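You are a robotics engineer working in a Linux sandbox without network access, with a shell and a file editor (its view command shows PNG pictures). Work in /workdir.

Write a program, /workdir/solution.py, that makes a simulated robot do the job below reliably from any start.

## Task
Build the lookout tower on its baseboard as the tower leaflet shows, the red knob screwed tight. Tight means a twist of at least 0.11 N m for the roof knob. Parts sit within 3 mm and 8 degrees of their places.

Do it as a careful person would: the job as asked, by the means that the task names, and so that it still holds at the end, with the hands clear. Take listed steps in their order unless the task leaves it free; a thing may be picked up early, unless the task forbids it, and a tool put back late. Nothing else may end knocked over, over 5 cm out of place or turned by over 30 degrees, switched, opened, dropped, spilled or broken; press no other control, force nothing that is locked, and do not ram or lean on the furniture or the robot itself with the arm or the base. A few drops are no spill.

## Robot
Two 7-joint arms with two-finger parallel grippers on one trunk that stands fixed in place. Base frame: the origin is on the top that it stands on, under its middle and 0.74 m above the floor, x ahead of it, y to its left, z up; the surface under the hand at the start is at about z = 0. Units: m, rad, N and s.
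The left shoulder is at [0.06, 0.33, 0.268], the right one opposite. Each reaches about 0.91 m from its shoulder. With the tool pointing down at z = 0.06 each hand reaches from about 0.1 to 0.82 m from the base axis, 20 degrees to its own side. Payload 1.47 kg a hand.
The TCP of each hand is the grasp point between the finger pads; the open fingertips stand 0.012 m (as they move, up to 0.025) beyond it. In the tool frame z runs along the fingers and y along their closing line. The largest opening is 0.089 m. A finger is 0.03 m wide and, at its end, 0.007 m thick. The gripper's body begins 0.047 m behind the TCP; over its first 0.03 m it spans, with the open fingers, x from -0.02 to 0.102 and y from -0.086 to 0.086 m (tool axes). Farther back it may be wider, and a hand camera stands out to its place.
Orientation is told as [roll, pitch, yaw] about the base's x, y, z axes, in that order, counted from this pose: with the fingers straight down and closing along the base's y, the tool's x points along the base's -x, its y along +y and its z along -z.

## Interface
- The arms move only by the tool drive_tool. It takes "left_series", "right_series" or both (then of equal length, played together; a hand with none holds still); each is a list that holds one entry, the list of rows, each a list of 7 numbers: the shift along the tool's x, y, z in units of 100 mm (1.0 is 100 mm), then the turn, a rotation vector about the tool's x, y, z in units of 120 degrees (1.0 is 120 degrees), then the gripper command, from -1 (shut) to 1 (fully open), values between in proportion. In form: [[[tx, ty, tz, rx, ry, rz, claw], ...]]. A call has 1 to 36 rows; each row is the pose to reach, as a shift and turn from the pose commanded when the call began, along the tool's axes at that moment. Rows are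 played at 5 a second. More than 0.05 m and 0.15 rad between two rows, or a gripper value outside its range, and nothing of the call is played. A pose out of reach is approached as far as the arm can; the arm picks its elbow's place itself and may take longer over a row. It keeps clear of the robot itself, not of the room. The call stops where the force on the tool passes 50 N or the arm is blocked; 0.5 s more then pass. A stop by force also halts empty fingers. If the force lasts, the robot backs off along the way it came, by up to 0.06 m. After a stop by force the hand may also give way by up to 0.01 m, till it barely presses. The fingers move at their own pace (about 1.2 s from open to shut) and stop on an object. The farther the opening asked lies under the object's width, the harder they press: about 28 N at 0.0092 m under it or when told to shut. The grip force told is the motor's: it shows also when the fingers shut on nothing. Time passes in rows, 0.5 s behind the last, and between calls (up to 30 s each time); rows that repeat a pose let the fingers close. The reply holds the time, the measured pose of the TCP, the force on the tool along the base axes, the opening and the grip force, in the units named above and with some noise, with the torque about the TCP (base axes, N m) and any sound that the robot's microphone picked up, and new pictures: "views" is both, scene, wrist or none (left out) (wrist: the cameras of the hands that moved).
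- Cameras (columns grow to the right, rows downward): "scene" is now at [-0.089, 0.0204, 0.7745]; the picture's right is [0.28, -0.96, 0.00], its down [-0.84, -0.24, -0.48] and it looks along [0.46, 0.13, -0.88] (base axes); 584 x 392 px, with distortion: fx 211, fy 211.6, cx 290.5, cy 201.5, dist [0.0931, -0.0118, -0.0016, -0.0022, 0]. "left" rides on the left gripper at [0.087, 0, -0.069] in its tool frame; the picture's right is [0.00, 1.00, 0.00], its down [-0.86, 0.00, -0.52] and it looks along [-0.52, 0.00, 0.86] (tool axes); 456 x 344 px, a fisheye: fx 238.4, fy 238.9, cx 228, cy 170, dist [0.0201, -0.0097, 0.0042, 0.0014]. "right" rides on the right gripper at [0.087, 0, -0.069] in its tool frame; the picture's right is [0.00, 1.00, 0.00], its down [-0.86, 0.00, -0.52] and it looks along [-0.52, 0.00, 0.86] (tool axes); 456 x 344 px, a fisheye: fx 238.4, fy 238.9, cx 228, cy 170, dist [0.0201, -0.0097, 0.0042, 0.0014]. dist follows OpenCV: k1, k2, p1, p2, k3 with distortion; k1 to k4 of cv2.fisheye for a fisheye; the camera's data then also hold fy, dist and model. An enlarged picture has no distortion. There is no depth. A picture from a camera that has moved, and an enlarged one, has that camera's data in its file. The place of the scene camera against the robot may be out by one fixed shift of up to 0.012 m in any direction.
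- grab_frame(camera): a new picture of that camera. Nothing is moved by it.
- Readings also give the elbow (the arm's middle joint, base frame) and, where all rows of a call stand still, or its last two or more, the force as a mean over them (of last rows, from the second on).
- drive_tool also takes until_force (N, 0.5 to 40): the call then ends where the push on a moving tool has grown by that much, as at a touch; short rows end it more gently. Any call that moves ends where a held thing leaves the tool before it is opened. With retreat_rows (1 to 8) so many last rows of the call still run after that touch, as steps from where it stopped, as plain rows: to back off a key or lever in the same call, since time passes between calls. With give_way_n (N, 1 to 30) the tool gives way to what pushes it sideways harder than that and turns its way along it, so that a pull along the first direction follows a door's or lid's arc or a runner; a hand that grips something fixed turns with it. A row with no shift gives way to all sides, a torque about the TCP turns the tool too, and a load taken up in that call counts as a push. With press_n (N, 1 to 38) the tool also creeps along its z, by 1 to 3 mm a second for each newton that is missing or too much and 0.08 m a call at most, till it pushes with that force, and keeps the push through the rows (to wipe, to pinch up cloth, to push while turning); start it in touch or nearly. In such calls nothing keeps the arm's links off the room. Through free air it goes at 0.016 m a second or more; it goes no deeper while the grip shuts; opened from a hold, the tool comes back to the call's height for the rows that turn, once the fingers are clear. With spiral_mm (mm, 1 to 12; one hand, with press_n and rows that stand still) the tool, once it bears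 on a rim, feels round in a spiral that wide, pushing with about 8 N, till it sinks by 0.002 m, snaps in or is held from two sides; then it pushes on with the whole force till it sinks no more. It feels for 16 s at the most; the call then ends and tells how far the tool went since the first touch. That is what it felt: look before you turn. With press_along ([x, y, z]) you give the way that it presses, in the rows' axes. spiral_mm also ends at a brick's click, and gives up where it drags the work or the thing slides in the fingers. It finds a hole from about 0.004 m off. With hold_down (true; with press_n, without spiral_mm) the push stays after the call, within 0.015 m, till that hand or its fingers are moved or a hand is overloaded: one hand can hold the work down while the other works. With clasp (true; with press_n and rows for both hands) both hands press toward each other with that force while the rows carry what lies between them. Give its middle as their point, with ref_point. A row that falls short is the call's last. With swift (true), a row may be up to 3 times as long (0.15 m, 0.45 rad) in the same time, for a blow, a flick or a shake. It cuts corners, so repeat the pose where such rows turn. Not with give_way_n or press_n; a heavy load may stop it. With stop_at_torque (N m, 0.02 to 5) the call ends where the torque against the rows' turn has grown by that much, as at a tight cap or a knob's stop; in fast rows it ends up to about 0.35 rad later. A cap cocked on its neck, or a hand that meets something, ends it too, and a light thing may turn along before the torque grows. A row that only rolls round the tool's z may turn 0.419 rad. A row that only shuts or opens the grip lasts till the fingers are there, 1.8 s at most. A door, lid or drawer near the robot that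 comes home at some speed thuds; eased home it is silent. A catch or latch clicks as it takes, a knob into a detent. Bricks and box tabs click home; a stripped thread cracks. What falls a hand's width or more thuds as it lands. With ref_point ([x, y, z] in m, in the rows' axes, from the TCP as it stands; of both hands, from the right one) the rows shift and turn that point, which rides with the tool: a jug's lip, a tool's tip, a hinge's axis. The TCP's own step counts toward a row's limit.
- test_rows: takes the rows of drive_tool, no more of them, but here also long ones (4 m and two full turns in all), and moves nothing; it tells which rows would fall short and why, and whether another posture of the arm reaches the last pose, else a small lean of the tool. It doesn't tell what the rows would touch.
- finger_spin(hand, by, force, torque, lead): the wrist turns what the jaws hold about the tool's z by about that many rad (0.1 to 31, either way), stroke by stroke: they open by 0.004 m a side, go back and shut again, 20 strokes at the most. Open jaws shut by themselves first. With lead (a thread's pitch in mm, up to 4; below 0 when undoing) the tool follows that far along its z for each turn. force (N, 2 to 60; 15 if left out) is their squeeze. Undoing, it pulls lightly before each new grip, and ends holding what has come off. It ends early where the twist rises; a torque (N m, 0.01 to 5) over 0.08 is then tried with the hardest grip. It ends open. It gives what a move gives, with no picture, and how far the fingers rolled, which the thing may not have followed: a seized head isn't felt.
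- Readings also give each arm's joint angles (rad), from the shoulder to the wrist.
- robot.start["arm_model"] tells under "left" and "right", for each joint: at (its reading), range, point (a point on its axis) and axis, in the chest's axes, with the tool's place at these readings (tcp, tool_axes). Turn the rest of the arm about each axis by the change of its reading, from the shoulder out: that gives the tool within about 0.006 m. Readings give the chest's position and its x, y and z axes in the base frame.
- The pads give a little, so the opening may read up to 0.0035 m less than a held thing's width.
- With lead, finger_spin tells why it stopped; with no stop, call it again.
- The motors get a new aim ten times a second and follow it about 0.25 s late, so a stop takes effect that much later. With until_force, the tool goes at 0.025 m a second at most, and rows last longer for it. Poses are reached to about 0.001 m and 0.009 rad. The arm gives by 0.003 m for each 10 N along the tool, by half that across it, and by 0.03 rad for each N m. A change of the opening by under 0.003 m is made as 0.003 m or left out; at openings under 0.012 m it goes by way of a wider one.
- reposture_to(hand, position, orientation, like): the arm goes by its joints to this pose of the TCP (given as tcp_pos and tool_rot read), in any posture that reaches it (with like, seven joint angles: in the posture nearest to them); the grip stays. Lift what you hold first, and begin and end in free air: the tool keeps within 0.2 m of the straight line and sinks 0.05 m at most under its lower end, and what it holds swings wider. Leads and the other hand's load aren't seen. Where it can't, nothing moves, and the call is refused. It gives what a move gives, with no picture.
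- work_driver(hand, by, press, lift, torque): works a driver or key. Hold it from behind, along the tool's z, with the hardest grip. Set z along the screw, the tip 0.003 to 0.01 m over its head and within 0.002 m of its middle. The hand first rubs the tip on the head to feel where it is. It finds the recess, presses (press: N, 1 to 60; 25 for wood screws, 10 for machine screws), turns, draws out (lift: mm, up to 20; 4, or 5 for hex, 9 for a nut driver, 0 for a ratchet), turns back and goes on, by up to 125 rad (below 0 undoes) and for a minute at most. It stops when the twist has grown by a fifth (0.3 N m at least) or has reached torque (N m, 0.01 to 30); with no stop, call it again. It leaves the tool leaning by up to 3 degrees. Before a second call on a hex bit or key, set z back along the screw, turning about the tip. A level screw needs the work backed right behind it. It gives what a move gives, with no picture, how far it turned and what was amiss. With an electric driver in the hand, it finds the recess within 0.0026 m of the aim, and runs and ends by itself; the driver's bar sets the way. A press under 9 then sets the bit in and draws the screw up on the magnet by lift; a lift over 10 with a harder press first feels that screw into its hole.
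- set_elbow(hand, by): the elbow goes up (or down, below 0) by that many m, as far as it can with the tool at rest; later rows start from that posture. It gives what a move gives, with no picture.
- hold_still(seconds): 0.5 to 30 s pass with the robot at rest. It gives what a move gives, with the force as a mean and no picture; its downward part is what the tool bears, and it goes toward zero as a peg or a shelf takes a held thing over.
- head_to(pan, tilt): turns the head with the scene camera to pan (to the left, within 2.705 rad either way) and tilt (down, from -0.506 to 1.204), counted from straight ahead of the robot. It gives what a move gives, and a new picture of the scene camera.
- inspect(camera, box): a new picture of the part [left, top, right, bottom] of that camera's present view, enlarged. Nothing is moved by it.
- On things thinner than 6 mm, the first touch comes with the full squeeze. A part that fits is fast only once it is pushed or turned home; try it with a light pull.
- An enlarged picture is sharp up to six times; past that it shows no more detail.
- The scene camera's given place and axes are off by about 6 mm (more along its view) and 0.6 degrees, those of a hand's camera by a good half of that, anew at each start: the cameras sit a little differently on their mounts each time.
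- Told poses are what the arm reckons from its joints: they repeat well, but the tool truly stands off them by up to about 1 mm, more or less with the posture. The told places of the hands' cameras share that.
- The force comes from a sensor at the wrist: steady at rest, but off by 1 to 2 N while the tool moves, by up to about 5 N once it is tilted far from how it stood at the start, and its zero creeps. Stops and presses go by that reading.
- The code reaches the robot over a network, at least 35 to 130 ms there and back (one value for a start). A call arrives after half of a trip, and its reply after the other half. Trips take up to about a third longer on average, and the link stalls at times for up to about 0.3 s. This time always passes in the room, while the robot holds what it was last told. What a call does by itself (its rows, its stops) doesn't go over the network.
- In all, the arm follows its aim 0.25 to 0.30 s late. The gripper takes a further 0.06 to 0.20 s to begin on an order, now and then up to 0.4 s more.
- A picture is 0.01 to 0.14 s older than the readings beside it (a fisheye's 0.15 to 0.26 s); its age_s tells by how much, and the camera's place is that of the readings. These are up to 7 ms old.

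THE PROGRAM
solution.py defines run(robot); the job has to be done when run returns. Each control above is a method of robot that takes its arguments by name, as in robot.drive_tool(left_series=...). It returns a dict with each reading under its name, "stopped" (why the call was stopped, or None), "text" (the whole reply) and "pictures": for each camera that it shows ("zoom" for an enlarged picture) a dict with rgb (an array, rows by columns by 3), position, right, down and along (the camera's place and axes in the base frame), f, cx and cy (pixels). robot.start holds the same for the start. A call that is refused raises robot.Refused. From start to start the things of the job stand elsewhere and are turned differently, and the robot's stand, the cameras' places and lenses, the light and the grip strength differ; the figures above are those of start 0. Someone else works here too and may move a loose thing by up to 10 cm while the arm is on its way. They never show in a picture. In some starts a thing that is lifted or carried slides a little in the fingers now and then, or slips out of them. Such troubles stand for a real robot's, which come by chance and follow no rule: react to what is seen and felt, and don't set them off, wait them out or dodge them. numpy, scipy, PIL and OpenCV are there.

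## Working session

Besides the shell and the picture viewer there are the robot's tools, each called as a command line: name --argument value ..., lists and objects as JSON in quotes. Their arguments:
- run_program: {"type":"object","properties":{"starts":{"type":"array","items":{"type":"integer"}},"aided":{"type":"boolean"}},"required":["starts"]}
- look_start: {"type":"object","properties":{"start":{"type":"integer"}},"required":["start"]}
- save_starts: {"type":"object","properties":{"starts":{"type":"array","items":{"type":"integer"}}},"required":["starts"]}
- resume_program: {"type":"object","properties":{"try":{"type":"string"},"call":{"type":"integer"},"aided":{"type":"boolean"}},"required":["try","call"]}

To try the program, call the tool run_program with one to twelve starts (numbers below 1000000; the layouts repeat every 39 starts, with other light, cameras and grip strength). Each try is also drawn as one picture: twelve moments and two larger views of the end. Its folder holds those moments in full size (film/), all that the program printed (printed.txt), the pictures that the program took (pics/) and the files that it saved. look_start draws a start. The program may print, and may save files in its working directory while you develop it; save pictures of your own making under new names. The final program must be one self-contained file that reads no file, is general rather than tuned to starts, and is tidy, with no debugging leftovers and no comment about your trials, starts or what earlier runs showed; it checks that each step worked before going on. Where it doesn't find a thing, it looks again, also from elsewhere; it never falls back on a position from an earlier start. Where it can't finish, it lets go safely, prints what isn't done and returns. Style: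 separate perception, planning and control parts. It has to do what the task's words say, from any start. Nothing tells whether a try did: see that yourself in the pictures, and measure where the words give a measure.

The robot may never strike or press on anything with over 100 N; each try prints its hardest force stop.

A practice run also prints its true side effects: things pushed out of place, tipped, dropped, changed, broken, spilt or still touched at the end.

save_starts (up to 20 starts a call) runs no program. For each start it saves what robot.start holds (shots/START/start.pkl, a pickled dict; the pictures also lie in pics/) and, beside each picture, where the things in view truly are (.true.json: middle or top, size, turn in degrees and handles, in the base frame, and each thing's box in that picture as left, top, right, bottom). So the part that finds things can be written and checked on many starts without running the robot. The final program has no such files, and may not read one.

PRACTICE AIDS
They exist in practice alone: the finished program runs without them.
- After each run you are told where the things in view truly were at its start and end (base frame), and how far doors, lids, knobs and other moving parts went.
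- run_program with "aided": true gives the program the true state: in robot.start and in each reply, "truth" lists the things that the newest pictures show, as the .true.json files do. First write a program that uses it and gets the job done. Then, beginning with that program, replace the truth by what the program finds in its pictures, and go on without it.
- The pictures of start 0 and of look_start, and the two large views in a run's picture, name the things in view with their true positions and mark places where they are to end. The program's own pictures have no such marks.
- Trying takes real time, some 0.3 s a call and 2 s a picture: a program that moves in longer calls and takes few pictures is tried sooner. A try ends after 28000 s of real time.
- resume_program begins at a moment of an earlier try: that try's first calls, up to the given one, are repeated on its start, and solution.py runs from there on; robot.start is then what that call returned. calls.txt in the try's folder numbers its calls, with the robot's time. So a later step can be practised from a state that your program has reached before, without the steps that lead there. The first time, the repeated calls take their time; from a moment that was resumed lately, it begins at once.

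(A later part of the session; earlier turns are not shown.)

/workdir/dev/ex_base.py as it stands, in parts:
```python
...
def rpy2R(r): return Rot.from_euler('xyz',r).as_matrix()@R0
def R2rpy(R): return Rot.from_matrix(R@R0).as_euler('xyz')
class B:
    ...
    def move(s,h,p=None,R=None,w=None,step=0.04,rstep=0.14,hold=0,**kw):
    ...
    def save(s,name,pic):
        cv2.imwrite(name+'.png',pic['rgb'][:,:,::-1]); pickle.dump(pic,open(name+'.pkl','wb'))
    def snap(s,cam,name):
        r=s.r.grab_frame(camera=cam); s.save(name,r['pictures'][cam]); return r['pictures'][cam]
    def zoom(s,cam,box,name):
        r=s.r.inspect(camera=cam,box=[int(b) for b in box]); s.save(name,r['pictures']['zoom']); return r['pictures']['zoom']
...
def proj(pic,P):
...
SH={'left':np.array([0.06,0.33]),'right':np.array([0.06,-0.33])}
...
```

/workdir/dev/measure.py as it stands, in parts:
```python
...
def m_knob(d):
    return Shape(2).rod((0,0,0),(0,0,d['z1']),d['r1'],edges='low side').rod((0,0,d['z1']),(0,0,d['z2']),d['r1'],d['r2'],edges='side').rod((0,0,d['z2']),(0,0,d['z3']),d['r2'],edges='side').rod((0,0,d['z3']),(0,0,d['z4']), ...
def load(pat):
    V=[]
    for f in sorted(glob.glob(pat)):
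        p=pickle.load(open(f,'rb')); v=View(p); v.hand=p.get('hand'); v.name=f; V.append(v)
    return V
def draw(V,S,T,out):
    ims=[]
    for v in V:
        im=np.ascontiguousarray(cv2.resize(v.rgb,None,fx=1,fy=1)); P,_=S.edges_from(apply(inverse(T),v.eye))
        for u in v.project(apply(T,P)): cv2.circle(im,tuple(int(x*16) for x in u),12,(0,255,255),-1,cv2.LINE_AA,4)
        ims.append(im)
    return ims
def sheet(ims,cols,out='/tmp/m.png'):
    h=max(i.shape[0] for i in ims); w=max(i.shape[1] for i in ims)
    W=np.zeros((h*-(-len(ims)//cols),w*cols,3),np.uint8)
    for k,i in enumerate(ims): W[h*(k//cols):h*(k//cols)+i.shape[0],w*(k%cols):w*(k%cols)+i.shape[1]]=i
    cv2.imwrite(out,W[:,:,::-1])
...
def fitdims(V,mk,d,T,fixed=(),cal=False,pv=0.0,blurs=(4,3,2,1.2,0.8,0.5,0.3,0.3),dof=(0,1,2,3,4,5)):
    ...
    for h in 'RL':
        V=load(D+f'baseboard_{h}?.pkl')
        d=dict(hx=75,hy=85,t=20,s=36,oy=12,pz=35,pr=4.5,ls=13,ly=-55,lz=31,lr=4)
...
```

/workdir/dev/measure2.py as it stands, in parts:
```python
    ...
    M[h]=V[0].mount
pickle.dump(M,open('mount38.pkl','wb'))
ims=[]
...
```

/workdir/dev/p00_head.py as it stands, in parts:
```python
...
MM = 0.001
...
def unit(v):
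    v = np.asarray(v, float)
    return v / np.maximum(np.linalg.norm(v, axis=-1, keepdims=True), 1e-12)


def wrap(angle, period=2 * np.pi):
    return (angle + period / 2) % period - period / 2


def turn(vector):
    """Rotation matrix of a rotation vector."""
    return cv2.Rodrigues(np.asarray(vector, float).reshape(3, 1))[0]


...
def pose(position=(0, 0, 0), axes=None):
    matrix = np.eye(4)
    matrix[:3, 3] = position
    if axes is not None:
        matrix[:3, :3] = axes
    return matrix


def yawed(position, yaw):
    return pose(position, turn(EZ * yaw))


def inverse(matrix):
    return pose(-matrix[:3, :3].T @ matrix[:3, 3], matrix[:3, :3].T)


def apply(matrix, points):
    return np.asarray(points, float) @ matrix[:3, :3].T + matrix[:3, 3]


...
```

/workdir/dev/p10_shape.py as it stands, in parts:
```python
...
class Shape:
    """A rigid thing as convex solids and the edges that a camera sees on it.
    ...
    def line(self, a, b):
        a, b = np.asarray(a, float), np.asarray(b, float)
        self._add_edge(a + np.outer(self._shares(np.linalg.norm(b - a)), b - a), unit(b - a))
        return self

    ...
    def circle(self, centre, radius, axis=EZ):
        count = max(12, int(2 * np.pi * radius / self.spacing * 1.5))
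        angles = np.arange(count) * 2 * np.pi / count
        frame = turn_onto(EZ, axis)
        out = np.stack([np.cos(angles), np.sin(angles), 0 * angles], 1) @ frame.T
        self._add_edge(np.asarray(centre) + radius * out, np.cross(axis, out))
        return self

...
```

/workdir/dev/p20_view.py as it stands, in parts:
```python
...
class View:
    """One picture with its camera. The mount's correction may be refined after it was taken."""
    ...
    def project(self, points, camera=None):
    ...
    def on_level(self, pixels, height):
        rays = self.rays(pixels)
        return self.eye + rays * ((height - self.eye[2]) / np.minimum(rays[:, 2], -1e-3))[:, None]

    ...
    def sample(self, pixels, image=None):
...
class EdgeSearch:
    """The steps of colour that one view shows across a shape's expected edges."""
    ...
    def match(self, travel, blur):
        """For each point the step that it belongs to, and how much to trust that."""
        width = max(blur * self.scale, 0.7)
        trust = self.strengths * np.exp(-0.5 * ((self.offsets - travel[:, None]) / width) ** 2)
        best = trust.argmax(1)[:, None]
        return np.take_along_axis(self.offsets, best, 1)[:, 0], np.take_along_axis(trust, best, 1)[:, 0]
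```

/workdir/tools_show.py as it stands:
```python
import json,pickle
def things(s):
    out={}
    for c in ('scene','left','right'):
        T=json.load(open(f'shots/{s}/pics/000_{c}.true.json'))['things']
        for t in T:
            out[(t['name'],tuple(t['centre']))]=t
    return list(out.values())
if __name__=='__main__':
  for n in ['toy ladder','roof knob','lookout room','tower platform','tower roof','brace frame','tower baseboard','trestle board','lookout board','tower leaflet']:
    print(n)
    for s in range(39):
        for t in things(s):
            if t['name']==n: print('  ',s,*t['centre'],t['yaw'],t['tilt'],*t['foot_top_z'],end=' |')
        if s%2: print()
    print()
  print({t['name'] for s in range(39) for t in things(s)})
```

View /tmp/m.png

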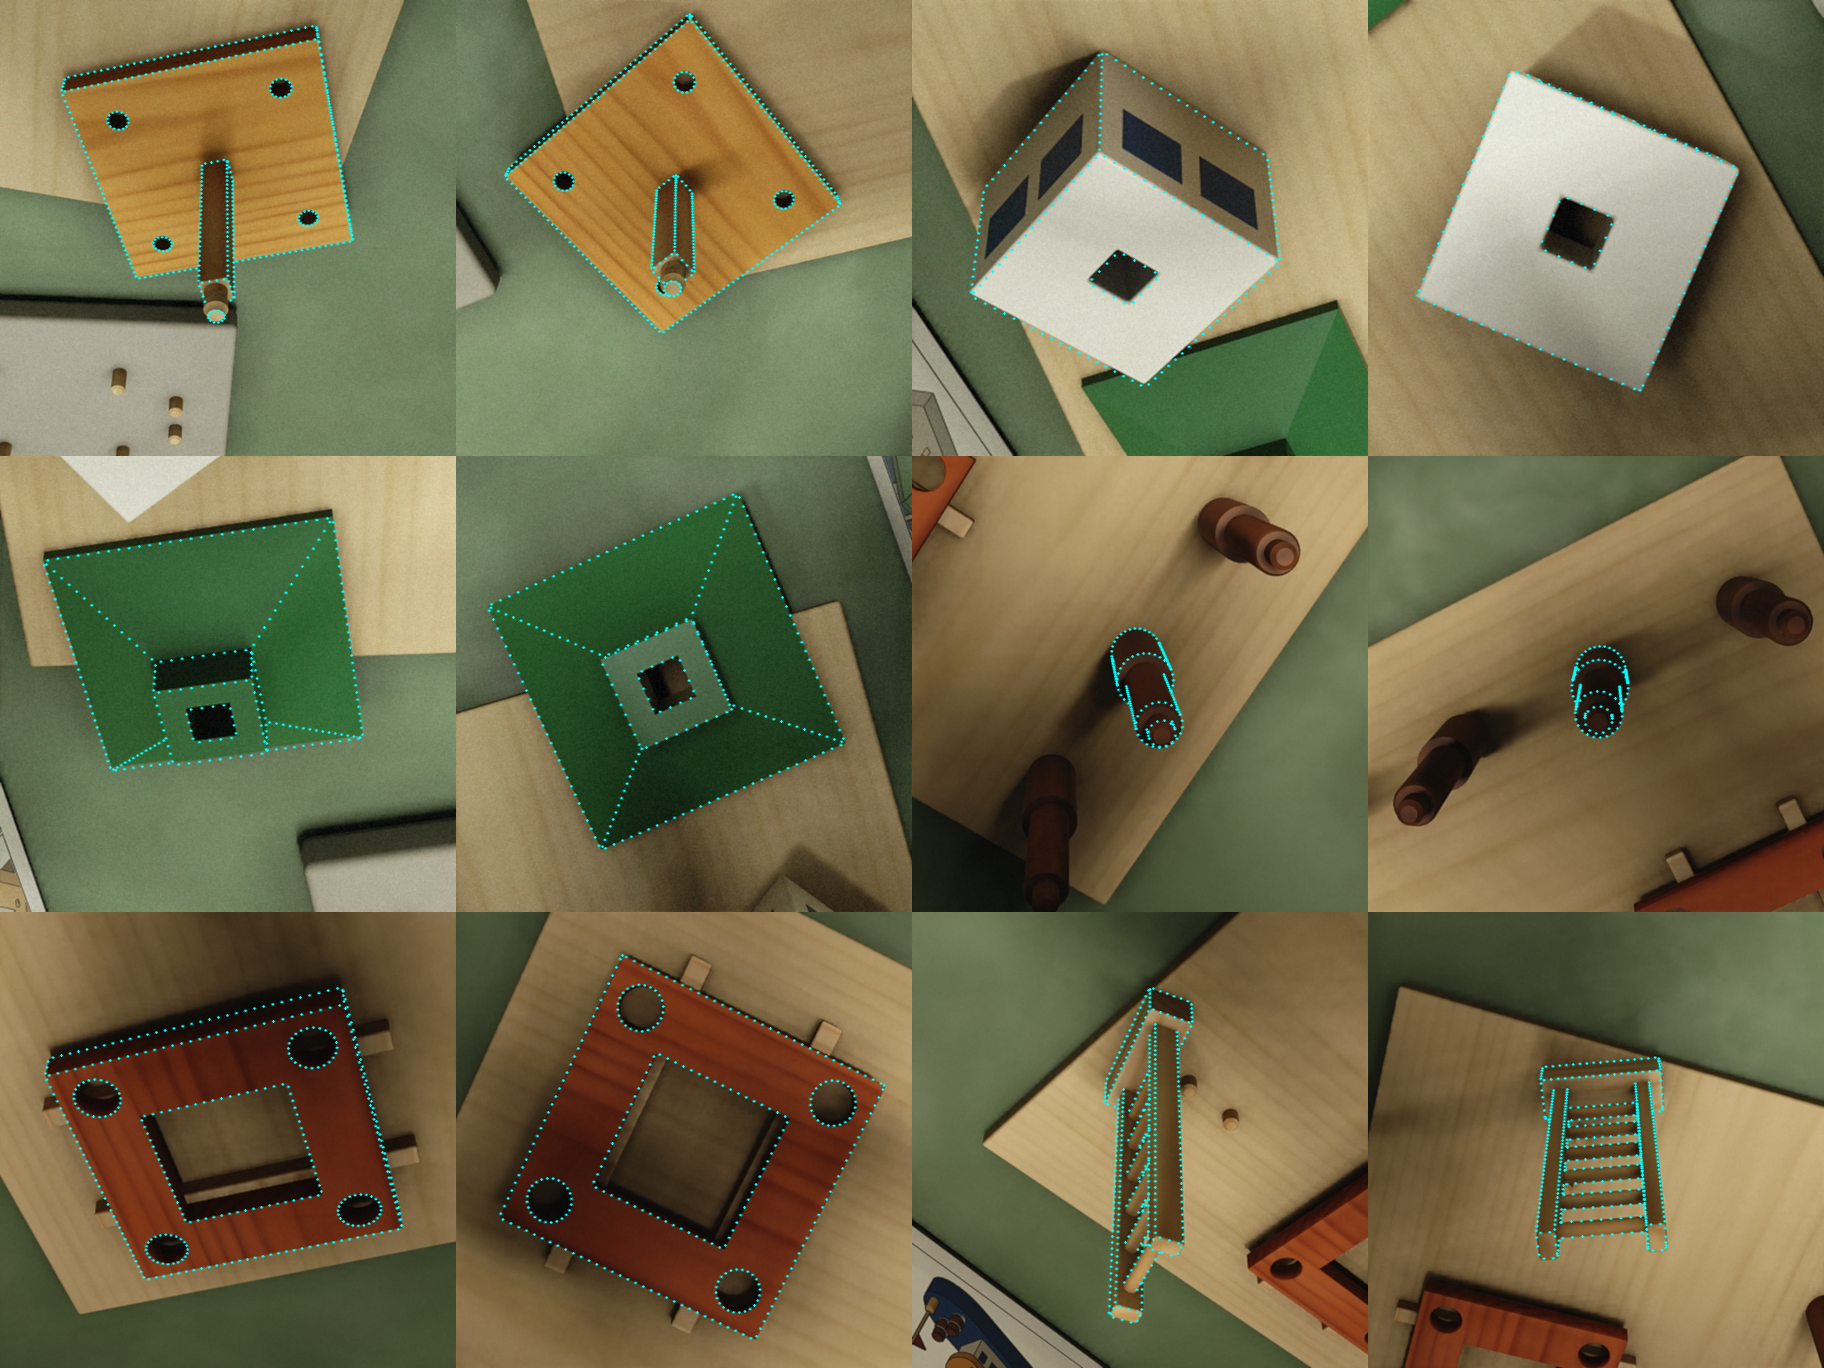

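```bash
cd /workdir/dev && cat > p40_arm.py <<'E'

# ======================================================================================
# Planning
# ======================================================================================

class Arm:
    """Kinematics of one arm, for many postures at once."""

    REST = np.array([0.0, -0.4, 0.0, 2.2, 0.0, 1.25, 0.0])
    LIMIT_MARGIN = np.array([0.3, 0.3, 0.3, 0.12, 0.3, 0.3, 0.22])

    def __init__(self, model, chest):
        self.readings = np.array(model['at'])
        self.low, self.high = np.array(model['range']).T
        self.points = apply(chest, model['point'])
        self.axes = unit(np.array(model['axis']) @ chest[:3, :3].T)
        axes = Rotation.from_matrix(np.array(model['tool_axes']).T).as_matrix()
        self.tool = chest @ pose(model['tcp'], axes)
        self.shoulder = self.points[0]
        self.crosses = np.array([np.cross(np.eye(3), axis) for axis in self.axes])

    def forward(self, joints):
        """Tool poses, joint points and joint axes."""
        change = np.atleast_2d(joints) - self.readings
        count = len(change)
        rotation, shift = np.tile(np.eye(3), (count, 1, 1)), np.zeros((count, 3))
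        points, axes = np.zeros((count, 7, 3)), np.zeros((count, 7, 3))
        for k, cross in enumerate(self.crosses):
            points[:, k] = rotation @ self.points[k] + shift
            axes[:, k] = rotation @ self.axes[k]
            angle = change[:, k, None, None]
            rotation = rotation @ (np.eye(3) + np.sin(angle) * cross + (1 - np.cos(angle)) * (cross @ cross))
            shift = points[:, k] - rotation @ self.points[k]
        tools = np.tile(np.eye(4), (count, 1, 1))
        tools[:, :3, :3] = rotation @ self.tool[:3, :3]
        tools[:, :3, 3] = rotation @ self.tool[:3, 3] + shift
        return tools, points, axes

    def seeds(self, targets, swivel):
        joints = np.tile(self.REST, (len(targets), 1))
        joints[:, 2] = swivel
        tools, _, _ = self.forward(joints)
        bearings = [np.arctan2(*(t[:, :3, 3] - 0.25 * t[:, :3, 2] - self.shoulder)[:, 1::-1].T)
                    for t in (targets, tools)]
        joints[:, 0] = wrap(bearings[0] - bearings[1]) * np.sign(self.axes[0, 2])
        return joints

    def solve(self, targets, swivel=0.0, seeds=None):
        """Joints for the targets with the third joint held, and which of them are within reach."""
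        targets = np.asarray(targets).reshape(-1, 4, 4)
        joints = self.seeds(targets, swivel) if seeds is None else np.tile(seeds, (len(targets), 1)).astype(float)
        moving = [0, 1, 3, 4, 5]
        for _ in range(40):
            tools, points, axes = self.forward(joints)
            miss = np.hstack([targets[:, :3, 3] - tools[:, :3, 3],
                              0.3 * np.cross(tools[:, :3, 2], targets[:, :3, 2])])
            if np.abs(miss).max() < 2e-5:
                break
            sideways = axes - np.einsum('nkj,nj->nk', axes, tools[:, :3, 2])[..., None] * tools[:, None, :3, 2]
            rates = np.concatenate([np.cross(axes, tools[:, None, :3, 3] - points), 0.3 * sideways], 2)[:, moving]
            step = np.linalg.solve(rates @ rates.transpose(0, 2, 1) + 2e-4 * np.eye(5), rates @ miss[..., None])[..., 0]
            joints[:, moving] += step / np.maximum(np.abs(step).max(1, keepdims=True) / 0.35, 1)
        now, wanted = tools[:, :3, 0], targets[:, :3, 0]
        roll = np.arctan2(np.einsum('nj,nj->n', np.cross(now, wanted), axes[:, 6]), np.einsum('nj,nj->n', now, wanted))
        joints[:, 6] = wrap(joints[:, 6] + roll) if seeds is None else joints[:, 6] + roll
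        reached = (np.abs(miss).max(1) < 5e-4) & (np.einsum('nj,nj->n', tools[:, :3, 2], targets[:, :3, 2]) > 0)
        reached &= np.all((joints > self.low + self.LIMIT_MARGIN) & (joints < self.high - self.LIMIT_MARGIN), 1)
        return joints, reached

    def balls(self, joints):
        """Centres of balls along the links from the upper arm to the wrist, and their radii."""
        tools, points, axes = self.forward(joints)
        wrist, forearm = points[:, 4], axes[:, 4]
        bend = wrist + forearm * np.einsum('nj,nj->n', points[:, 3] - wrist, forearm)[:, None]
        flange = tools[:, :3, 3] - 0.16 * tools[:, :3, 2]
        knuckle = tools[:, :3, 3] - 0.25 * tools[:, :3, 2]
        centres = [(points[:, 1] + points[:, 2]) / 2, points[:, 2], points[:, 3], bend,
                   0.7 * bend + 0.3 * wrist, 0.45 * bend + 0.55 * wrist, 0.2 * bend + 0.8 * wrist,
                   wrist, knuckle, (knuckle + flange) / 2, flange]
        return np.stack(centres, 1), np.array([90, 80, 110, 85, 65, 60, 65, 75, 60, 48, 45]) * MM

E
cat > ex4.py <<'E'
def chest_of(st): return pose(st['chest position'],np.array(st['chest axes']).T)
def rep(b,A,h,p,R,sw=0.0):
    T=pose(p,R); q,ok=A[h].solve(T,sw); t0=b.last['t']
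    try:
        r=b.r.reposture_to(hand=h,position=[float(x) for x in p],orientation=[float(x) for x in R2rpy(R)],like=[float(x) for x in q[0]])
    except b.r.Refused as e:
        print('REFUSED',ok,np.round(q[0],2),e); return
    b.last=r; b.p[h],b.R[h]=np.array(p,float),R
    print('rep',h,ok,np.round(q[0],2),'dq',np.round(np.array(r[h+'_joint angles'])-q[0],3),'err',np.round((np.array(r[h+'_tcp_pos'])-p)*1000,1),round(Rot.from_matrix(R.T@rpy2R(r[h+'_tool_rot'])).magnitude(),4),'dt',round(r['t']-t0,1),r['stopped'],'|',r['text'].split('\n')[0][:200])
    return r
def run(robot):
    b=B(robot); A={h:Arm(robot.start['arm_model'][h],chest_of(robot.start)) for h in SH}
    rep(b,A,'left',[0.35,0.40,0.33],rpy2R([0,0,-1.5]))
    rep(b,A,'right',[0.33,-0.10,0.22],rpy2R([0,0,-1.57]))
    r=robot.hold_still(seconds=0.5); print('after hold',r['right_tcp_pos'],r['right_tool_rot'])
    rep(b,A,'left',[0.33,0.22,0.25],rpy2R([0,-1.03,-1.57]))
    k=0
    for yaw in (-1.57,-3.14):
        rep(b,A,'right',[0.33,-0.10,0.22],rpy2R([0,0,yaw]))
        for w in (0.089,0.04,0.014):
            if yaw<-2 and w==0.04: continue
            r=b.move('right',w=w); print(w,r['right_width'],r['t'])
            pic=robot.grab_frame(camera='left')['pictures']['left']
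            u=proj(pic,[0.33,-0.10,0.28])[0]
            z=b.zoom('left',[u[0]-85,u[1]-85,u[0]+85,u[1]+85],f'g{k}'); z['tool']=(b.p['right'],b.R['right']); b.save(f'g{k}',z)
            b.snap('right',f'own{k}'); k+=1
    rep(b,A,'left',[0.35,0.40,0.33],rpy2R([0,0,-1.5]))
    rep(b,A,'right',[0.17,0.0,0.2],rpy2R([0,0,-2.0]))
    for w in (0.089,0.056,0.014):
        b.move('right',[0.17,0.0,0.04],w=w,hold=3)
        r=b.move('right',[0.17,0.0,0.0],step=0.002,until_force=3)
        print('touch',w,r['right_width'],r['right_tcp_pos'],r['right_wrist_force'],r['t'])
        b.move('right',[0.17,0.0,0.04])
    b.move('right',[0.17,0.0,0.3])
    rep(b,A,'right',[0.35,-0.1,0.3],rpy2R([0,0,0.0]))
    rep(b,A,'right',[0.35,-0.1,0.3],rpy2R([0,0,1.2]))
    rep(b,A,'right',[0.35,-0.1,0.3],rpy2R([0,0,1.2]),0.5)
    rep(b,A,'right',[0.35,-0.1,0.3],rpy2R([0,0,1.2]),0.0)
    rep(b,A,'right',[0.35,-0.1,0.31],rpy2R([0,0,1.2]),0.0)
    rep(b,A,'right',[0.30,-0.45,0.3],rpy2R([0,0.7,3.0]),0.0)
    rep(b,A,'right',[0.30,0.2,0.3],rpy2R([0,-0.7,-1.0]),0.0)
E
cat p00_head.py p40_arm.py ex_base.py ex4.py > ../solution.py
```

```text
(no output)
```

run_program --starts '[38]'

```text
start 38: the program ran to its end; ended at 67 s after 45 calls; force stops 0; side effects: none; picture: runs/007_start38/film.png
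truly, at the start (base frame, m): tower baseboard middle [0.317, 0.087, 0.018], turned -86.0 degrees; tower leg middle [0.188, 0.529, 0.067], turned -83.0 degrees; tower leg middle [0.195, 0.467, 0.067], turned -83.0 degrees; tower leg middle [0.202, 0.405, 0.067], turned -83.0 degrees; tower leg middle [0.21, 0.344, 0.067], turned -83.0 degrees; brace frame middle [0.332, 0.502, 0.022], turned -83.0 degrees; tower platform middle [0.261, -0.095, 0.061], turned 20.0 degrees; lookout room middle [0.428, -0.187, 0.031], turned 122.0 degrees; tower roof middle [0.426, -0.076, 0.027], turned 93.0 degrees; toy ladder middle [0.349, 0.339, 0.077], turned 28.0 degrees; roof knob middle [0.223, -0.287, 0.021], turned 52.0 degrees; steamer leaflet middle [0.604, 0.335, 0.133], turned -90.0 degrees; tower leaflet middle [0.604, -0.125, 0.133], turned -90.0 degrees; lookout board middle [0.334, -0.192, 0.005], turned -95.0 degrees; trestle board middle [0.288, 0.447, 0.009], turned -83.0 degrees
truly, at the end (base frame, m): tower baseboard middle [0.317, 0.087, 0.018], turned -86.0 degrees; tower leg middle [0.188, 0.529, 0.067], turned -83.0 degrees; tower leg middle [0.195, 0.467, 0.067], turned -83.0 degrees; tower leg middle [0.202, 0.405, 0.067], turned -83.0 degrees; tower leg middle [0.21, 0.344, 0.067], turned -83.0 degrees; brace frame middle [0.332, 0.502, 0.022], turned -83.0 degrees; tower platform middle [0.261, -0.095, 0.061], turned 20.0 degrees; lookout room middle [0.428, -0.187, 0.031], turned 122.0 degrees; tower roof middle [0.426, -0.076, 0.027], turned 93.0 degrees; toy ladder middle [0.349, 0.339, 0.077], turned 28.0 degrees; roof knob middle [0.223, -0.287, 0.021], turned 52.0 degrees; long notched log middle [0.372, -0.599, 0.145], turned -91.0 degrees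; long notched log middle [0.407, -0.6, 0.145], turned -91.0 degrees; long rough log middle [0.218, -0.62, 0.137], turned -91.0 degrees; short rough log middle [0.172, -0.6, 0.137], turned -92.0 degrees; longest rough log middle [0.305, -0.65, 0.137], turned -89.0 degrees
    2.44  0.    1.08 -0.87] dq [-0.015  0.001  0.014 -0.001  0.003  0.001 -0.007] err [0.2 0.2 0.1] 0.0036 dt 0.8 None | t: 11.5
0.089 0.0888 12.4
0.04 0.04 14.6
0.014 0.0141 16.4
rep right [ True] [ 0.71 -0.38  0.    2.44  0.    1.08  0.7 ] dq [-0.043 -0.     0.038  0.001  0.017 -0.001 -0.016] err [ 0.   0.1 -0.4] 0.0028 dt 3.0 None | t: 19.4
0.089 0.0888 21.2
0.014 0.0144 23.7
rep left [ True] [-0.24 -0.62  0.    2.3   0.    1.46  1.4 ] dq [-0.014  0.003  0.009 -0.003  0.007  0.003 -0.009] err [0.3 0.6 0.1] 0.0024 dt 2.2 None | t: 25.9
rep right [ True] [ 1.25 -0.38  0.    2.5   0.    1.02  0.11] dq [-0.034 -0.002  0.033  0.     0.017  0.001 -0.014] err [-0.8  0.1  0.3] 0.0028 dt 1.5 None | t: 27.4
STOP stopped in row 17 (right hand): the force on the tool changed by as much as was asked; the commanded pose now lies on the row's line, as far along as the tool got
touch 0.089 0.0888 [0.17, 0.0003, 0.0125] [-0.4, 0.1, 0.8] 33.7
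STOP stopped in row 11 (right hand): the force on the tool changed by as much as was asked; the commanded pose now lies on the row's line, as far along as the tool got
touch 0.056 0.0557 [0.1702, -0.0003, 0.0219] [-0.7, -0.2, 0.7] 39.4
STOP stopped in row 9 (right hand): the force on the tool changed by as much as was asked; the commanded pose now lies on the row's line, as far along as the tool got
touch 0.014 0.0136 [0.1692, 0.0001, 0.0254] [-0.2, 0.1, 0.0] 45.1
rep right [ True] [ 0.67 -0.37  0.    2.2   0.    1.31 -2.47] dq [ 0.001  0.001 -0.002 -0.002 -0.     0.001  0.001] err [ 0.2 -0.1  0.4] 0.0028 dt 3.7 None | t: 51.7
rep right [ True] [ 0.67 -0.37  0.    2.2   0.    1.31  2.61] dq [-0.06  -0.001  0.051  0.002  0.017 -0.003 -0.015] err [ 0.  -0.2 -0.4] 0.0036 dt 6.5 None | t: 58.2
rep right [ True] [ 0.07 -0.43  0.5   2.2   0.21  1.33  2.42] dq [-0.007 -0.001  0.004  0.001  0.002 -0.    -0.002] err [-0.1 -0.3 -0.4] 0.001 dt 1.5 None | t: 59.7
rep right [ True] [ 0.67 -0.37  0.    2.2   0.    1.31  2.61] dq [-0.044 -0.001  0.038  0.     0.012 -0.003 -0.011] err [ 0.3 -0.3  0.1] 0.0041 dt 1.5 None | t: 61.2
rep right [ True] [ 0.67 -0.37  0.    2.17  0.    1.34  2.61] dq [-0.05  -0.004  0.042  0.002  0.014 -0.001 -0.013] err [ 0.1 -0.3  0.1] 0.0046 dt 0.9 None | t: 62.1
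rep right [ True] [-0.73 -1.39  0.    2.96  0.44  1.02 -0.72] dq [-0.005 -0.002  0.003  0.001  0.007  0.002 -0.003] err [0.2 0.6 0. ] 0.0025 dt 4.6 None | t: 66.7
REFUSED [False] [ 1.38  1.11  0.    0.22 -0.6   2.26 -0.95] it found no way there; nothing moved
```

```bash
cd /workdir/dev && cat > grip.py <<'E'
from measure import *
M=pickle.load(open('mount38.pkl','rb'))
ims=[]
for k in (0,1,2,3):
    p=pickle.load(open(f'../runs/007_start38/g{k}.pkl','rb')); v=View(p,M['L']); T=pose(*p['tool'])
    a,z=np.meshgrid(np.arange(-0.12,0.12,0.0005),np.arange(-0.19,0.04,0.0005))
    P=np.stack([a*(k==3),a*(k<3),z],-1)
    im=v.sample(v.project(apply(T,P))); im=np.ascontiguousarray((255*(im/255)**0.55).astype(np.uint8))
    for t in range(-120,121,20):
        c=int((t+120)*2); cv2.line(im,(c,0),(c,459),(0,200,200),1) if t%40==0 else None; cv2.putText(im,str(t),(c-8,455),0,0.3,(255,255,0))
    for t in range(-180,41,20):
        c=int((t+190)*2); cv2.line(im,(0,c),(479,c),(0,200,200),1) if t%40==0 else None; cv2.putText(im,str(t),(0,c),0,0.3,(255,255,0))
    ims.append(im)
for k in (0,1,2):
    im=pickle.load(open(f'../runs/007_start38/own{k}.pkl','rb'))['rgb']; ims.append((255*(im/255)**0.55).astype(np.uint8))
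sheet(ims,4)
E
python3 grip.py
```

```text
(no output)
```

View /tmp/m.png

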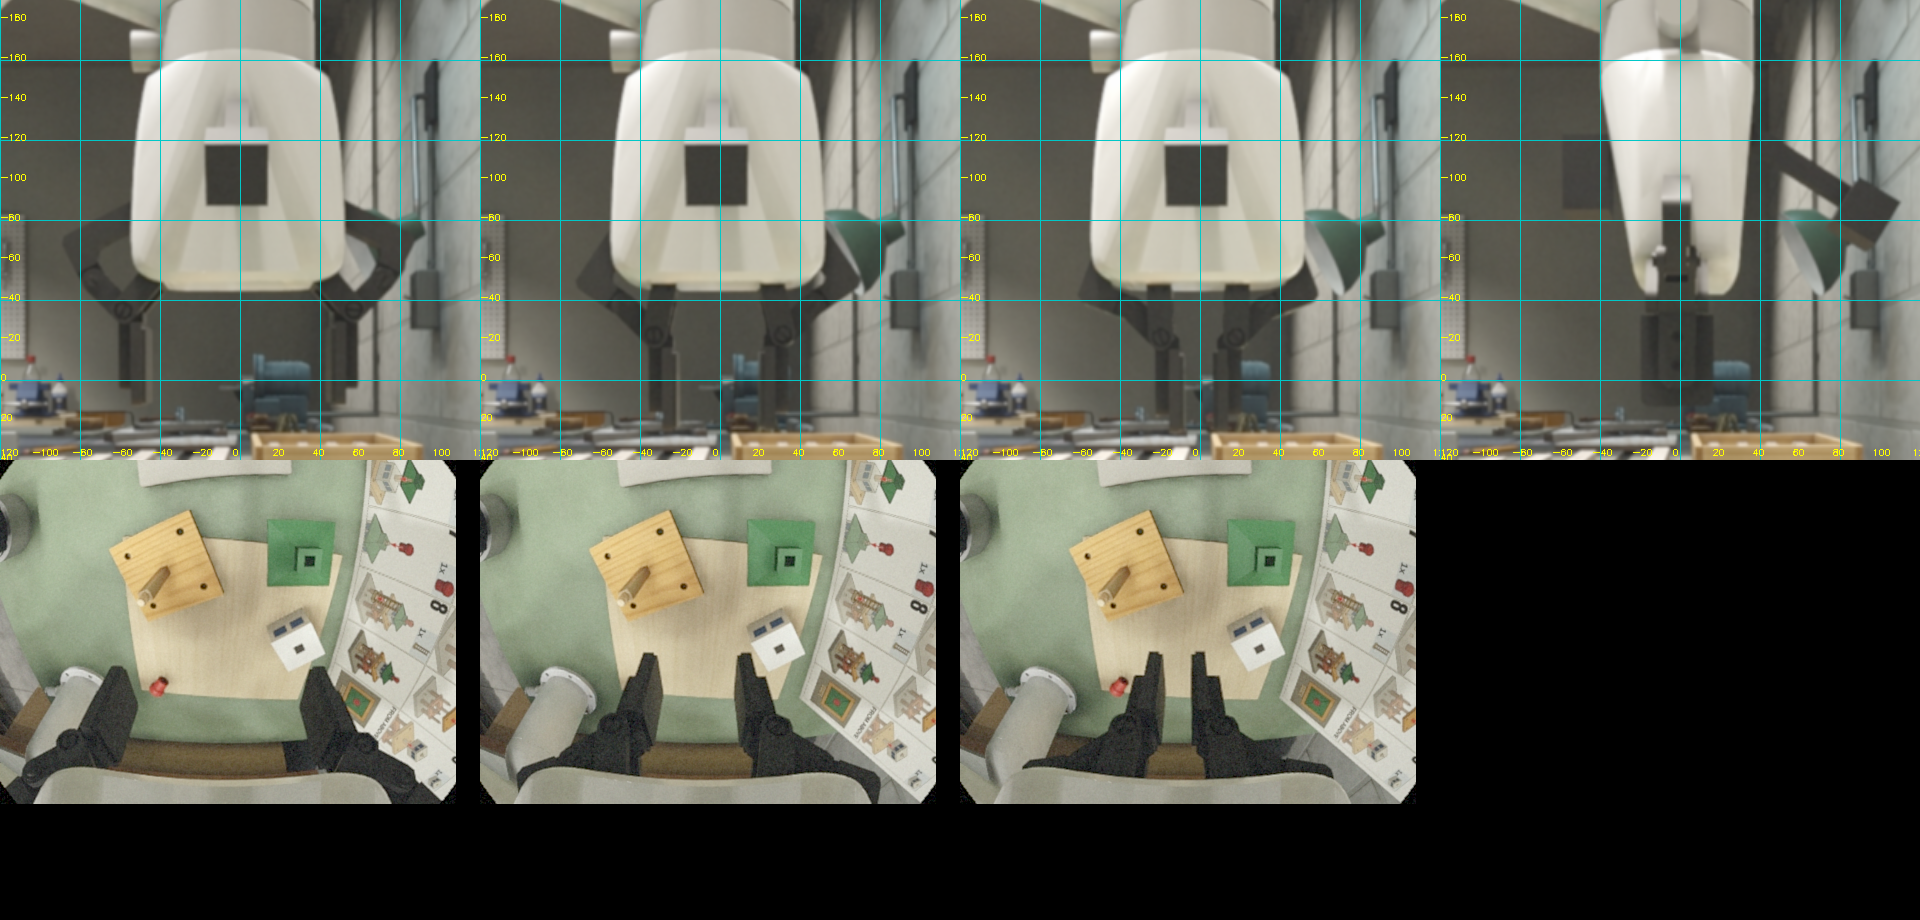

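```bash
cd /workdir/dev && cat > measure3.py <<'E'
from measure import *
M={}
for h in 'RL':
    V=load(D+f'baseboard_{h}?.pkl')
    d=dict(hx=75,hy=85,t=19,s=36,oy=15,pz=34,pr=3.9,ls=13,ly=-53,lz=30,lr=3.8)
    T=yawed([0.317,0.087,0],np.radians(-86))
    d,T=fitdims(V,m_base,d,T,cal=True,dof=(0,1,3,4,5),fixed=list(d),blurs=(6,4,3,2,1.2,0.8))
    d,T=fitdims(V,m_base,d,T,cal=True,dof=(0,1,3,4,5),fixed=('s',),blurs=(0.8,0.5,0.3,0.3))
    M[h]=V[0].mount
pickle.dump(M,open('mount38.pkl','wb'))
def ortho(v,T,xr,zr,res=0.1):
    eye=apply(inverse(T),v.eye); side=unit(np.cross(EZ,eye))
    a,z=np.meshgrid(np.arange(-xr,xr,res),np.arange(zr[1],zr[0],-res))
    im=v.sample(v.project(apply(T,(a[...,None]*side+z[...,None]*EZ)*MM))); im=np.ascontiguousarray((255*(im/255)**0.7).astype(np.uint8))
    for t in range(int(zr[0]),int(zr[1]),5):
        c=int((zr[1]-t)/res); cv2.line(im,(0,c),(14,c),(0,255,255)); cv2.putText(im,str(t),(15,c+3),0,0.35,(255,255,0))
    for t in range(-int(xr),int(xr),5):
        c=int((t+xr)/res); cv2.line(im,(c,0),(c,10),(0,255,255)); cv2.putText(im,str(t),(c-6,20),0,0.35,(255,255,0))
    print(v.name[-14:],'elev',np.degrees(np.arctan2(eye[2],np.hypot(*eye[:2]))).round())
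    return im
ims=[]
V=load(D+'knob_R?.pkl')
for v in V: v.mount=M['R']
best=None
for az in range(0,360,30):
    T=pose([0.223,-0.287,0.021],turn(EZ*np.radians(az))@turn(EY*np.radians(81)))@pose([0,0,-0.0165])
    d=dict(z1=15,r1=10,z2=19,r2=13,z3=26,z4=33,r3=6,rh=5); S=m_knob(d)
    sc=np.mean([e.match(np.zeros(len(e.points)),1.5*MM)[1].mean() for e in [EdgeSearch(v,S,T,4*MM) for v in V]])
    if best is None or sc>best[0]: best=(sc,T,az)
print(best[2]); d,T=fitdims(V,m_knob,d,best[1],blurs=(2,1.2,0.8),dof=(0,1,2,3,4),fixed=list(d)); d,T=fitdims(V,m_knob,d,T,blurs=(1.2,0.8,0.5,0.3),dof=(0,1,2,3,4),pv=0.5)
ims+=[ortho(v,T,20,(-5,40)) for v in V[:2]]+draw(V[2:4],m_knob(d),T,0)
V=load(D+'platform_R?.pkl')
for v in V: v.mount=M['R']
d,T=fitdims(V,m_plat,dict(h=55,t=12,p=5.8,pz=91.5,s=36,r=4.5,sz=104.5,sr=3.1),yawed([0.261,-0.095,0.009],np.radians(20)),blurs=(2,1,.5,.3),pv=.5)
ims+=[ortho(v,T,20,(70,115)) for v in (V[0],V[-1])]
V=load(D+'room_R?.pkl')
for v in V: v.mount=M['R']
d,T=fitdims(V,m_room,dict(h=28,t=44,i=6.4),yawed([0.428,-0.187,0.009],np.radians(122)),blurs=(2,1,.5),fixed=('h','t'))
for v in V[:1]+V[-1:]:
    e=apply(inverse(T),v.eye); k=round(np.arctan2(e[1],e[0])/(np.pi/2)); T2=T@yawed([0,0,0],k*np.pi/2)
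    a,z=np.meshgrid(np.arange(-30,30,.15),np.arange(46,-2,-.15)); im=v.sample(v.project(apply(T2,np.stack([0*a+28,a,z],-1)*MM)))
    g=im.mean(2); m=(im[...,2]>im[...,0]*1.05)&(abs(a)<27)&(z>2)&(z<43); print('win z',np.percentile(z[m],[1,99]),'y',np.percentile(abs(a[m]),[1,99]))
V=load(D+'frame_L?.pkl')+load(D+'ladder_L?.pkl')
for v in V: v.mount=M['L']
T=yawed([0.288,0.447,0],np.radians(-83))
for v,zz in ((V[2],17),(V[7],9)):
    a,b=np.meshgrid(np.arange(-135,135,.6),np.arange(145,-125,-.6)); im=np.ascontiguousarray(v.sample(v.project(apply(T,np.stack([a,b,0*a+zz],-1)*MM))).astype(np.uint8))
    for t in range(-120,121,20):
        c=int((t+135)/.6); cv2.line(im,(c,0),(c,449),(0,150,150)) if t%40==0 else 0; cv2.putText(im,str(t),(c-6,20),0,0.3,(255,255,0))
        c=int((145-t)/.6); cv2.line(im,(0,c),(449,c),(0,150,150)) if t%40==0 else 0; cv2.putText(im,str(t),(0,c),0,0.3,(255,255,0))
    ims.append(im)
sheet(ims,4)
import sys; sys.path.insert(0,'..'); import os; os.chdir('..')
from tools_show import things
L=[];F=[]
for s in range(39):
    t=things(s); b=[x for x in t if x['name']=='trestle board']
    if b:
        Ti=inverse(yawed(b[0]['centre'],np.radians(b[0]['yaw'])))
        L.append(sorted(apply(Ti,x['centre'])[:2].tolist() for x in t if x['name']=='tower leg')); F+=[apply(Ti,x['centre']) for x in t if x['name']=='brace frame']
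print(np.mean(L,0)*1000,np.std(L,0).max()*1000,np.mean(F,0)*1000,np.std(F,0)*1000)
E
python3 measure3.py | grep -v "per view\|rms px"
```

```text
{'hx': 75.0, 'hy': 85.0, 't': 19.0, 's': 36.0, 'oy': 15.0, 'pz': 34.0, 'pr': 3.9, 'ls': 13.0, 'ly': -53.0, 'lz': 30.0, 'lr': 3.8} pos [316.6  86.5  -0. ] yaw -85.68 tilt 0.2
  mount [ 4.74  6.   -7.96] [0.481 0.127 0.157]
{'hx': 74.43, 'hy': 84.41, 't': 18.46, 's': 36.0, 'oy': 15.05, 'pz': 33.86, 'pr': 3.87, 'ls': 12.98, 'ly': -52.81, 'lz': 29.74, 'lr': 3.71} pos [316.6  86.5  -0. ] yaw -85.71 tilt 0.21
  mount [ 4.61  6.17 -5.07] [0.561 0.139 0.195]
{'hx': 75.0, 'hy': 85.0, 't': 19.0, 's': 36.0, 'oy': 15.0, 'pz': 34.0, 'pr': 3.9, 'ls': 13.0, 'ly': -53.0, 'lz': 30.0, 'lr': 3.8} pos [315.9  87.3  -0. ] yaw -85.93 tilt 0.14
  mount [ 0.95  3.54 -5.88] [ 0.64  -0.306 -0.005]
{'hx': 74.51, 'hy': 84.44, 't': 18.74, 's': 36.0, 'oy': 15.09, 'pz': 34.01, 'pr': 3.82, 'ls': 12.95, 'ly': -52.88, 'lz': 29.9, 'lr': 3.62} pos [315.9  87.3  -0. ] yaw -85.84 tilt 0.15
  mount [ 0.76  3.91 -3.47] [ 0.73  -0.271 -0.089]
240
{'z1': 15.0, 'r1': 10.0, 'z2': 19.0, 'r2': 13.0, 'z3': 26.0, 'z4': 33.0, 'r3': 6.0, 'rh': 5.0} pos [ 233.7 -274.8   18.9] yaw -126.68 tilt 79.29
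{'z1': 15.06, 'r1': 10.98, 'z2': 32.77, 'r2': 12.77, 'z3': -9.99, 'z4': 34.69, 'r3': 1.63, 'rh': 5.27} pos [ 229.5 -281.2   17. ] yaw -128.15 tilt 70.46
38/knob_R1.pkl elev 28.0
38/knob_R2.pkl elev 25.0
{'h': 54.98, 't': 11.89, 'p': 5.76, 'pz': 91.56, 's': 36.03, 'r': 4.54, 'sz': 105.34, 'sr': 3.06} pos [261.  -95.5   8.9] yaw 20.3 tilt 0.03
latform_R0.pkl elev 56.0
latform_R6.pkl elev 55.0
{'h': 28.0, 't': 44.0, 'i': 6.5} pos [ 427.8 -187.7    8.8] yaw 122.15 tilt 0.18
win z [22.15 36.85] y [ 3.75 20.4 ]
win z [21.85   36.9745] y [ 3.3  20.85]
[[-93.06558812 -89.84667916]
 [-31.08703336 -89.96733316]
 [ 30.81413815 -89.95093057]
 [ 92.85186424 -89.97981093]] 0.5820603475938706 [-50.06455968  50.10306009  13.        ] [6.10180707e-01 3.92356942e-01 7.61555999e-15]
```

View /tmp/m.png

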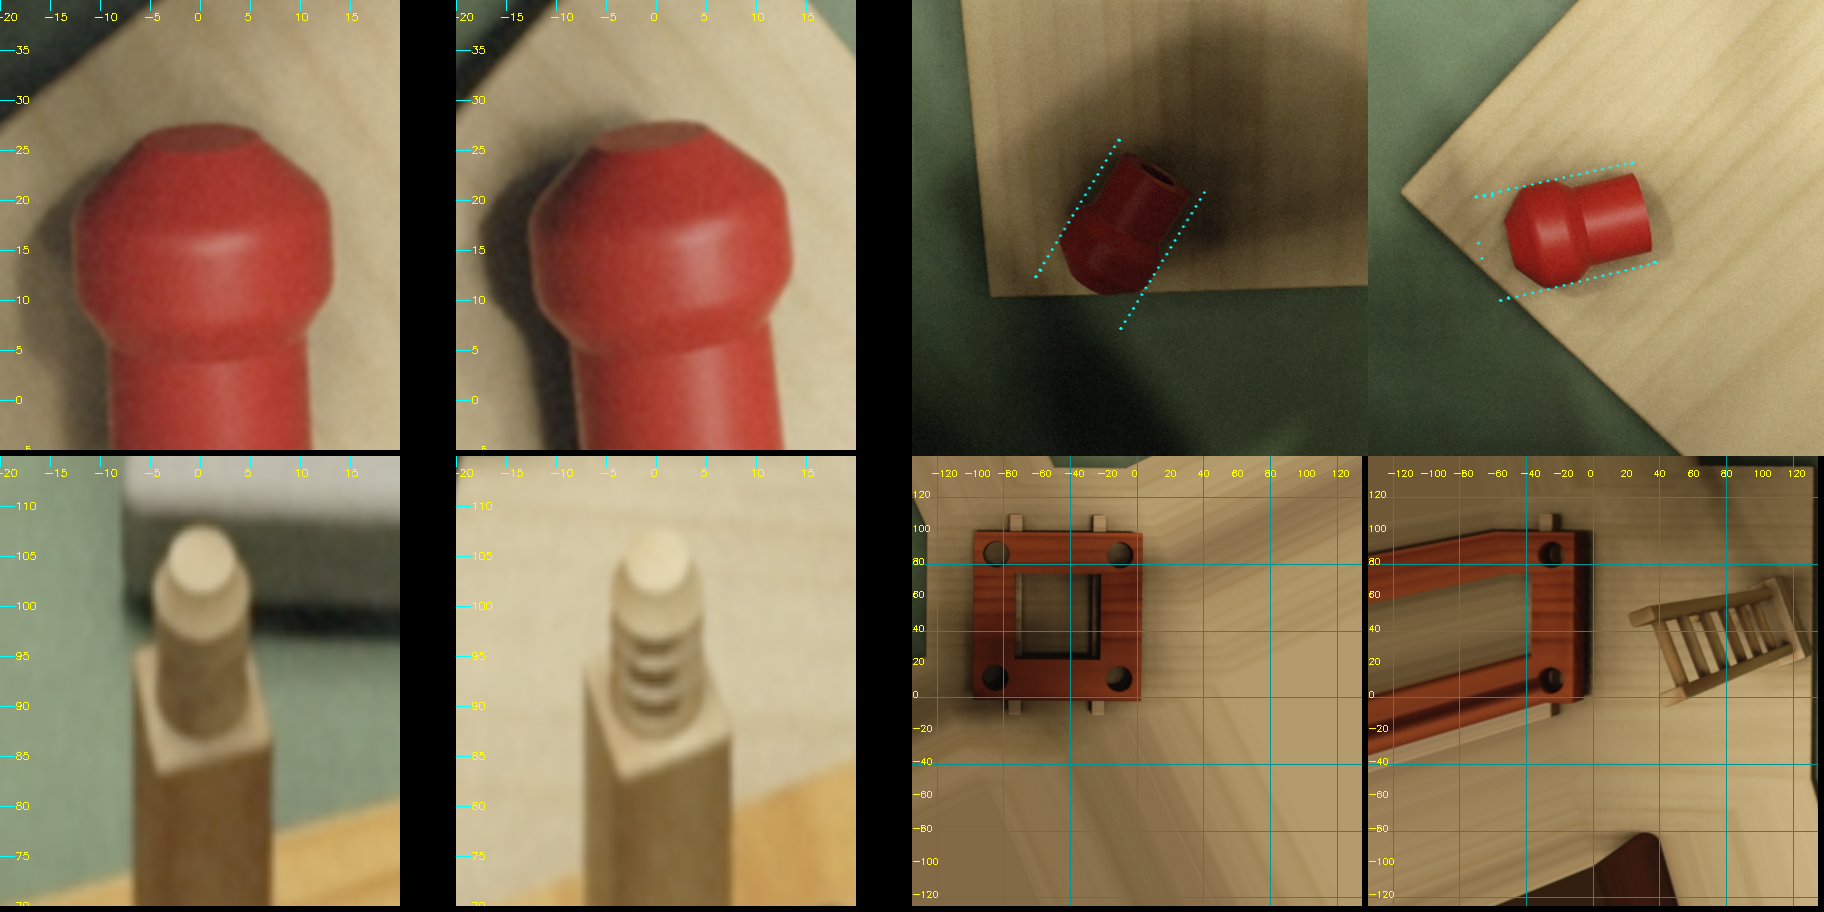

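```bash
cd /workdir/dev && cat > measure4.py <<'E'
from measure import *
M=pickle.load(open('mount38.pkl','rb'))
V=load(D+'knob_R?.pkl')
for v in V: v.mount=M['R']
def m_knob(d):
    return Shape(1.5).rod((0,0,0),(0,0,d['z1']),d['r1'],edges='low side').rod((0,0,d['z1']),(0,0,d['z2']),d['r1'],d['r2'],edges='side').rod((0,0,d['z2']),(0,0,d['z3']),d['r2'],d['r4'],edges='side').rod((0,0,d['z3']),(0,0,d['z4']),d['r4'],d['r3'],edges='side high').circle((0,0,0),d['rh'])
T=pose([0.223,-0.287,0.021],turn(EZ*np.radians(232))@turn(EY*np.radians(81)))@pose([0,0,-0.0165])
d=dict(z1=15,r1=10,z2=19,r2=13,z3=26,r4=12.5,z4=33,r3=6,rh=5)
d,T=fitdims(V,m_knob,d,T,blurs=(2,1.2,0.8,.5),dof=(0,1,2,3,4),fixed=list(d)); 
d,T=fitdims(V,m_knob,d,T,blurs=(0.5,0.4,0.3,0.3,.2),dof=(0,1,2,3,4),pv=0.5)
print(np.degrees(np.arctan2(T[1,2],T[0,2])))
ims=draw(V,m_knob(d),T,0)
V=load(D+'ladder_L?.pkl')
for v in V: v.mount=M['L']
d,T=fitdims(V,m_lad,dict(hx=25,hy=9,f=16,rx=3,ry=4.5,t=135,s=17,z0=32,dz=19,rr=2.5),yawed([0.349,0.339,0.009],np.radians(28)),blurs=(1,.5,.3,.3),pv=.5)
v=V[0]; Ti=inverse(yawed([0.288,0.447,0],np.radians(-83)))
print(apply(Ti,v.on_level([[1188-912,1083-912],[1231-912,1118-912]],0.016))*1000)
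V=load(D+'leg_L?.pkl')
for v in V: v.mount=M['L']
def m_leg(d):
    return Shape().rod((0,0,0),(0,0,d['z1']),d['r1']).rod((0,0,d['z1']),(0,0,d['z2']),d['r2'],edges='high side').rod((0,0,d['z2']),(0,0,d['z3']),d['r3'],edges='side').circle((0,0,d['z4']),d['r4'])
d,T=fitdims(V,m_leg,dict(z1=49,r1=10,z2=105,r2=7,z3=113.5,r3=4,z4=115,r4=2.7),yawed([0.195,0.467,0.009],0),blurs=(1,.5,.3,.3),dof=(0,1,3,4),pv=.5)
sheet([i[100:356,100:356] for i in ims]+[cv2.resize(v.rgb[120:376,100:356],None,fx=1,fy=1) for v in V[:2]],6)
E
python3 measure4.py | grep -v "per view\|rms px"
```

```text
{'z1': 15.0, 'r1': 10.0, 'z2': 19.0, 'r2': 13.0, 'z3': 26.0, 'r4': 12.5, 'z4': 33.0, 'r3': 6.0, 'rh': 5.0} pos [ 233.8 -274.7   19.5] yaw -128.46 tilt 81.67
{'z1': 14.9, 'r1': 9.92, 'z2': 19.04, 'r2': 12.92, 'z3': 26.95, 'r4': 12.89, 'z4': 33.01, 'r3': 6.02, 'rh': 4.89} pos [ 233.9 -274.6   19.5] yaw -128.32 tilt 81.83
-128.38005183450932
{'hx': 24.83, 'hy': 9.02, 'f': 15.87, 'rx': 2.84, 'ry': 4.65, 't': 136.58, 's': 16.98, 'z0': 32.96, 'dz': 18.96, 'rr': 2.45} pos [348.6 338.9   8.4] yaw 28.11 tilt 0.1
[[91.71934955 46.01776633 16.        ]
 [65.17790829 46.34267969 16.        ]]
{'z1': 49.59, 'r1': 9.95, 'z2': 108.71, 'r2': 6.9, 'z3': 106.96, 'r3': 3.9, 'z4': 119.45, 'r4': 2.41} pos [195.  466.6   9. ] yaw 0.0 tilt 0.25
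```

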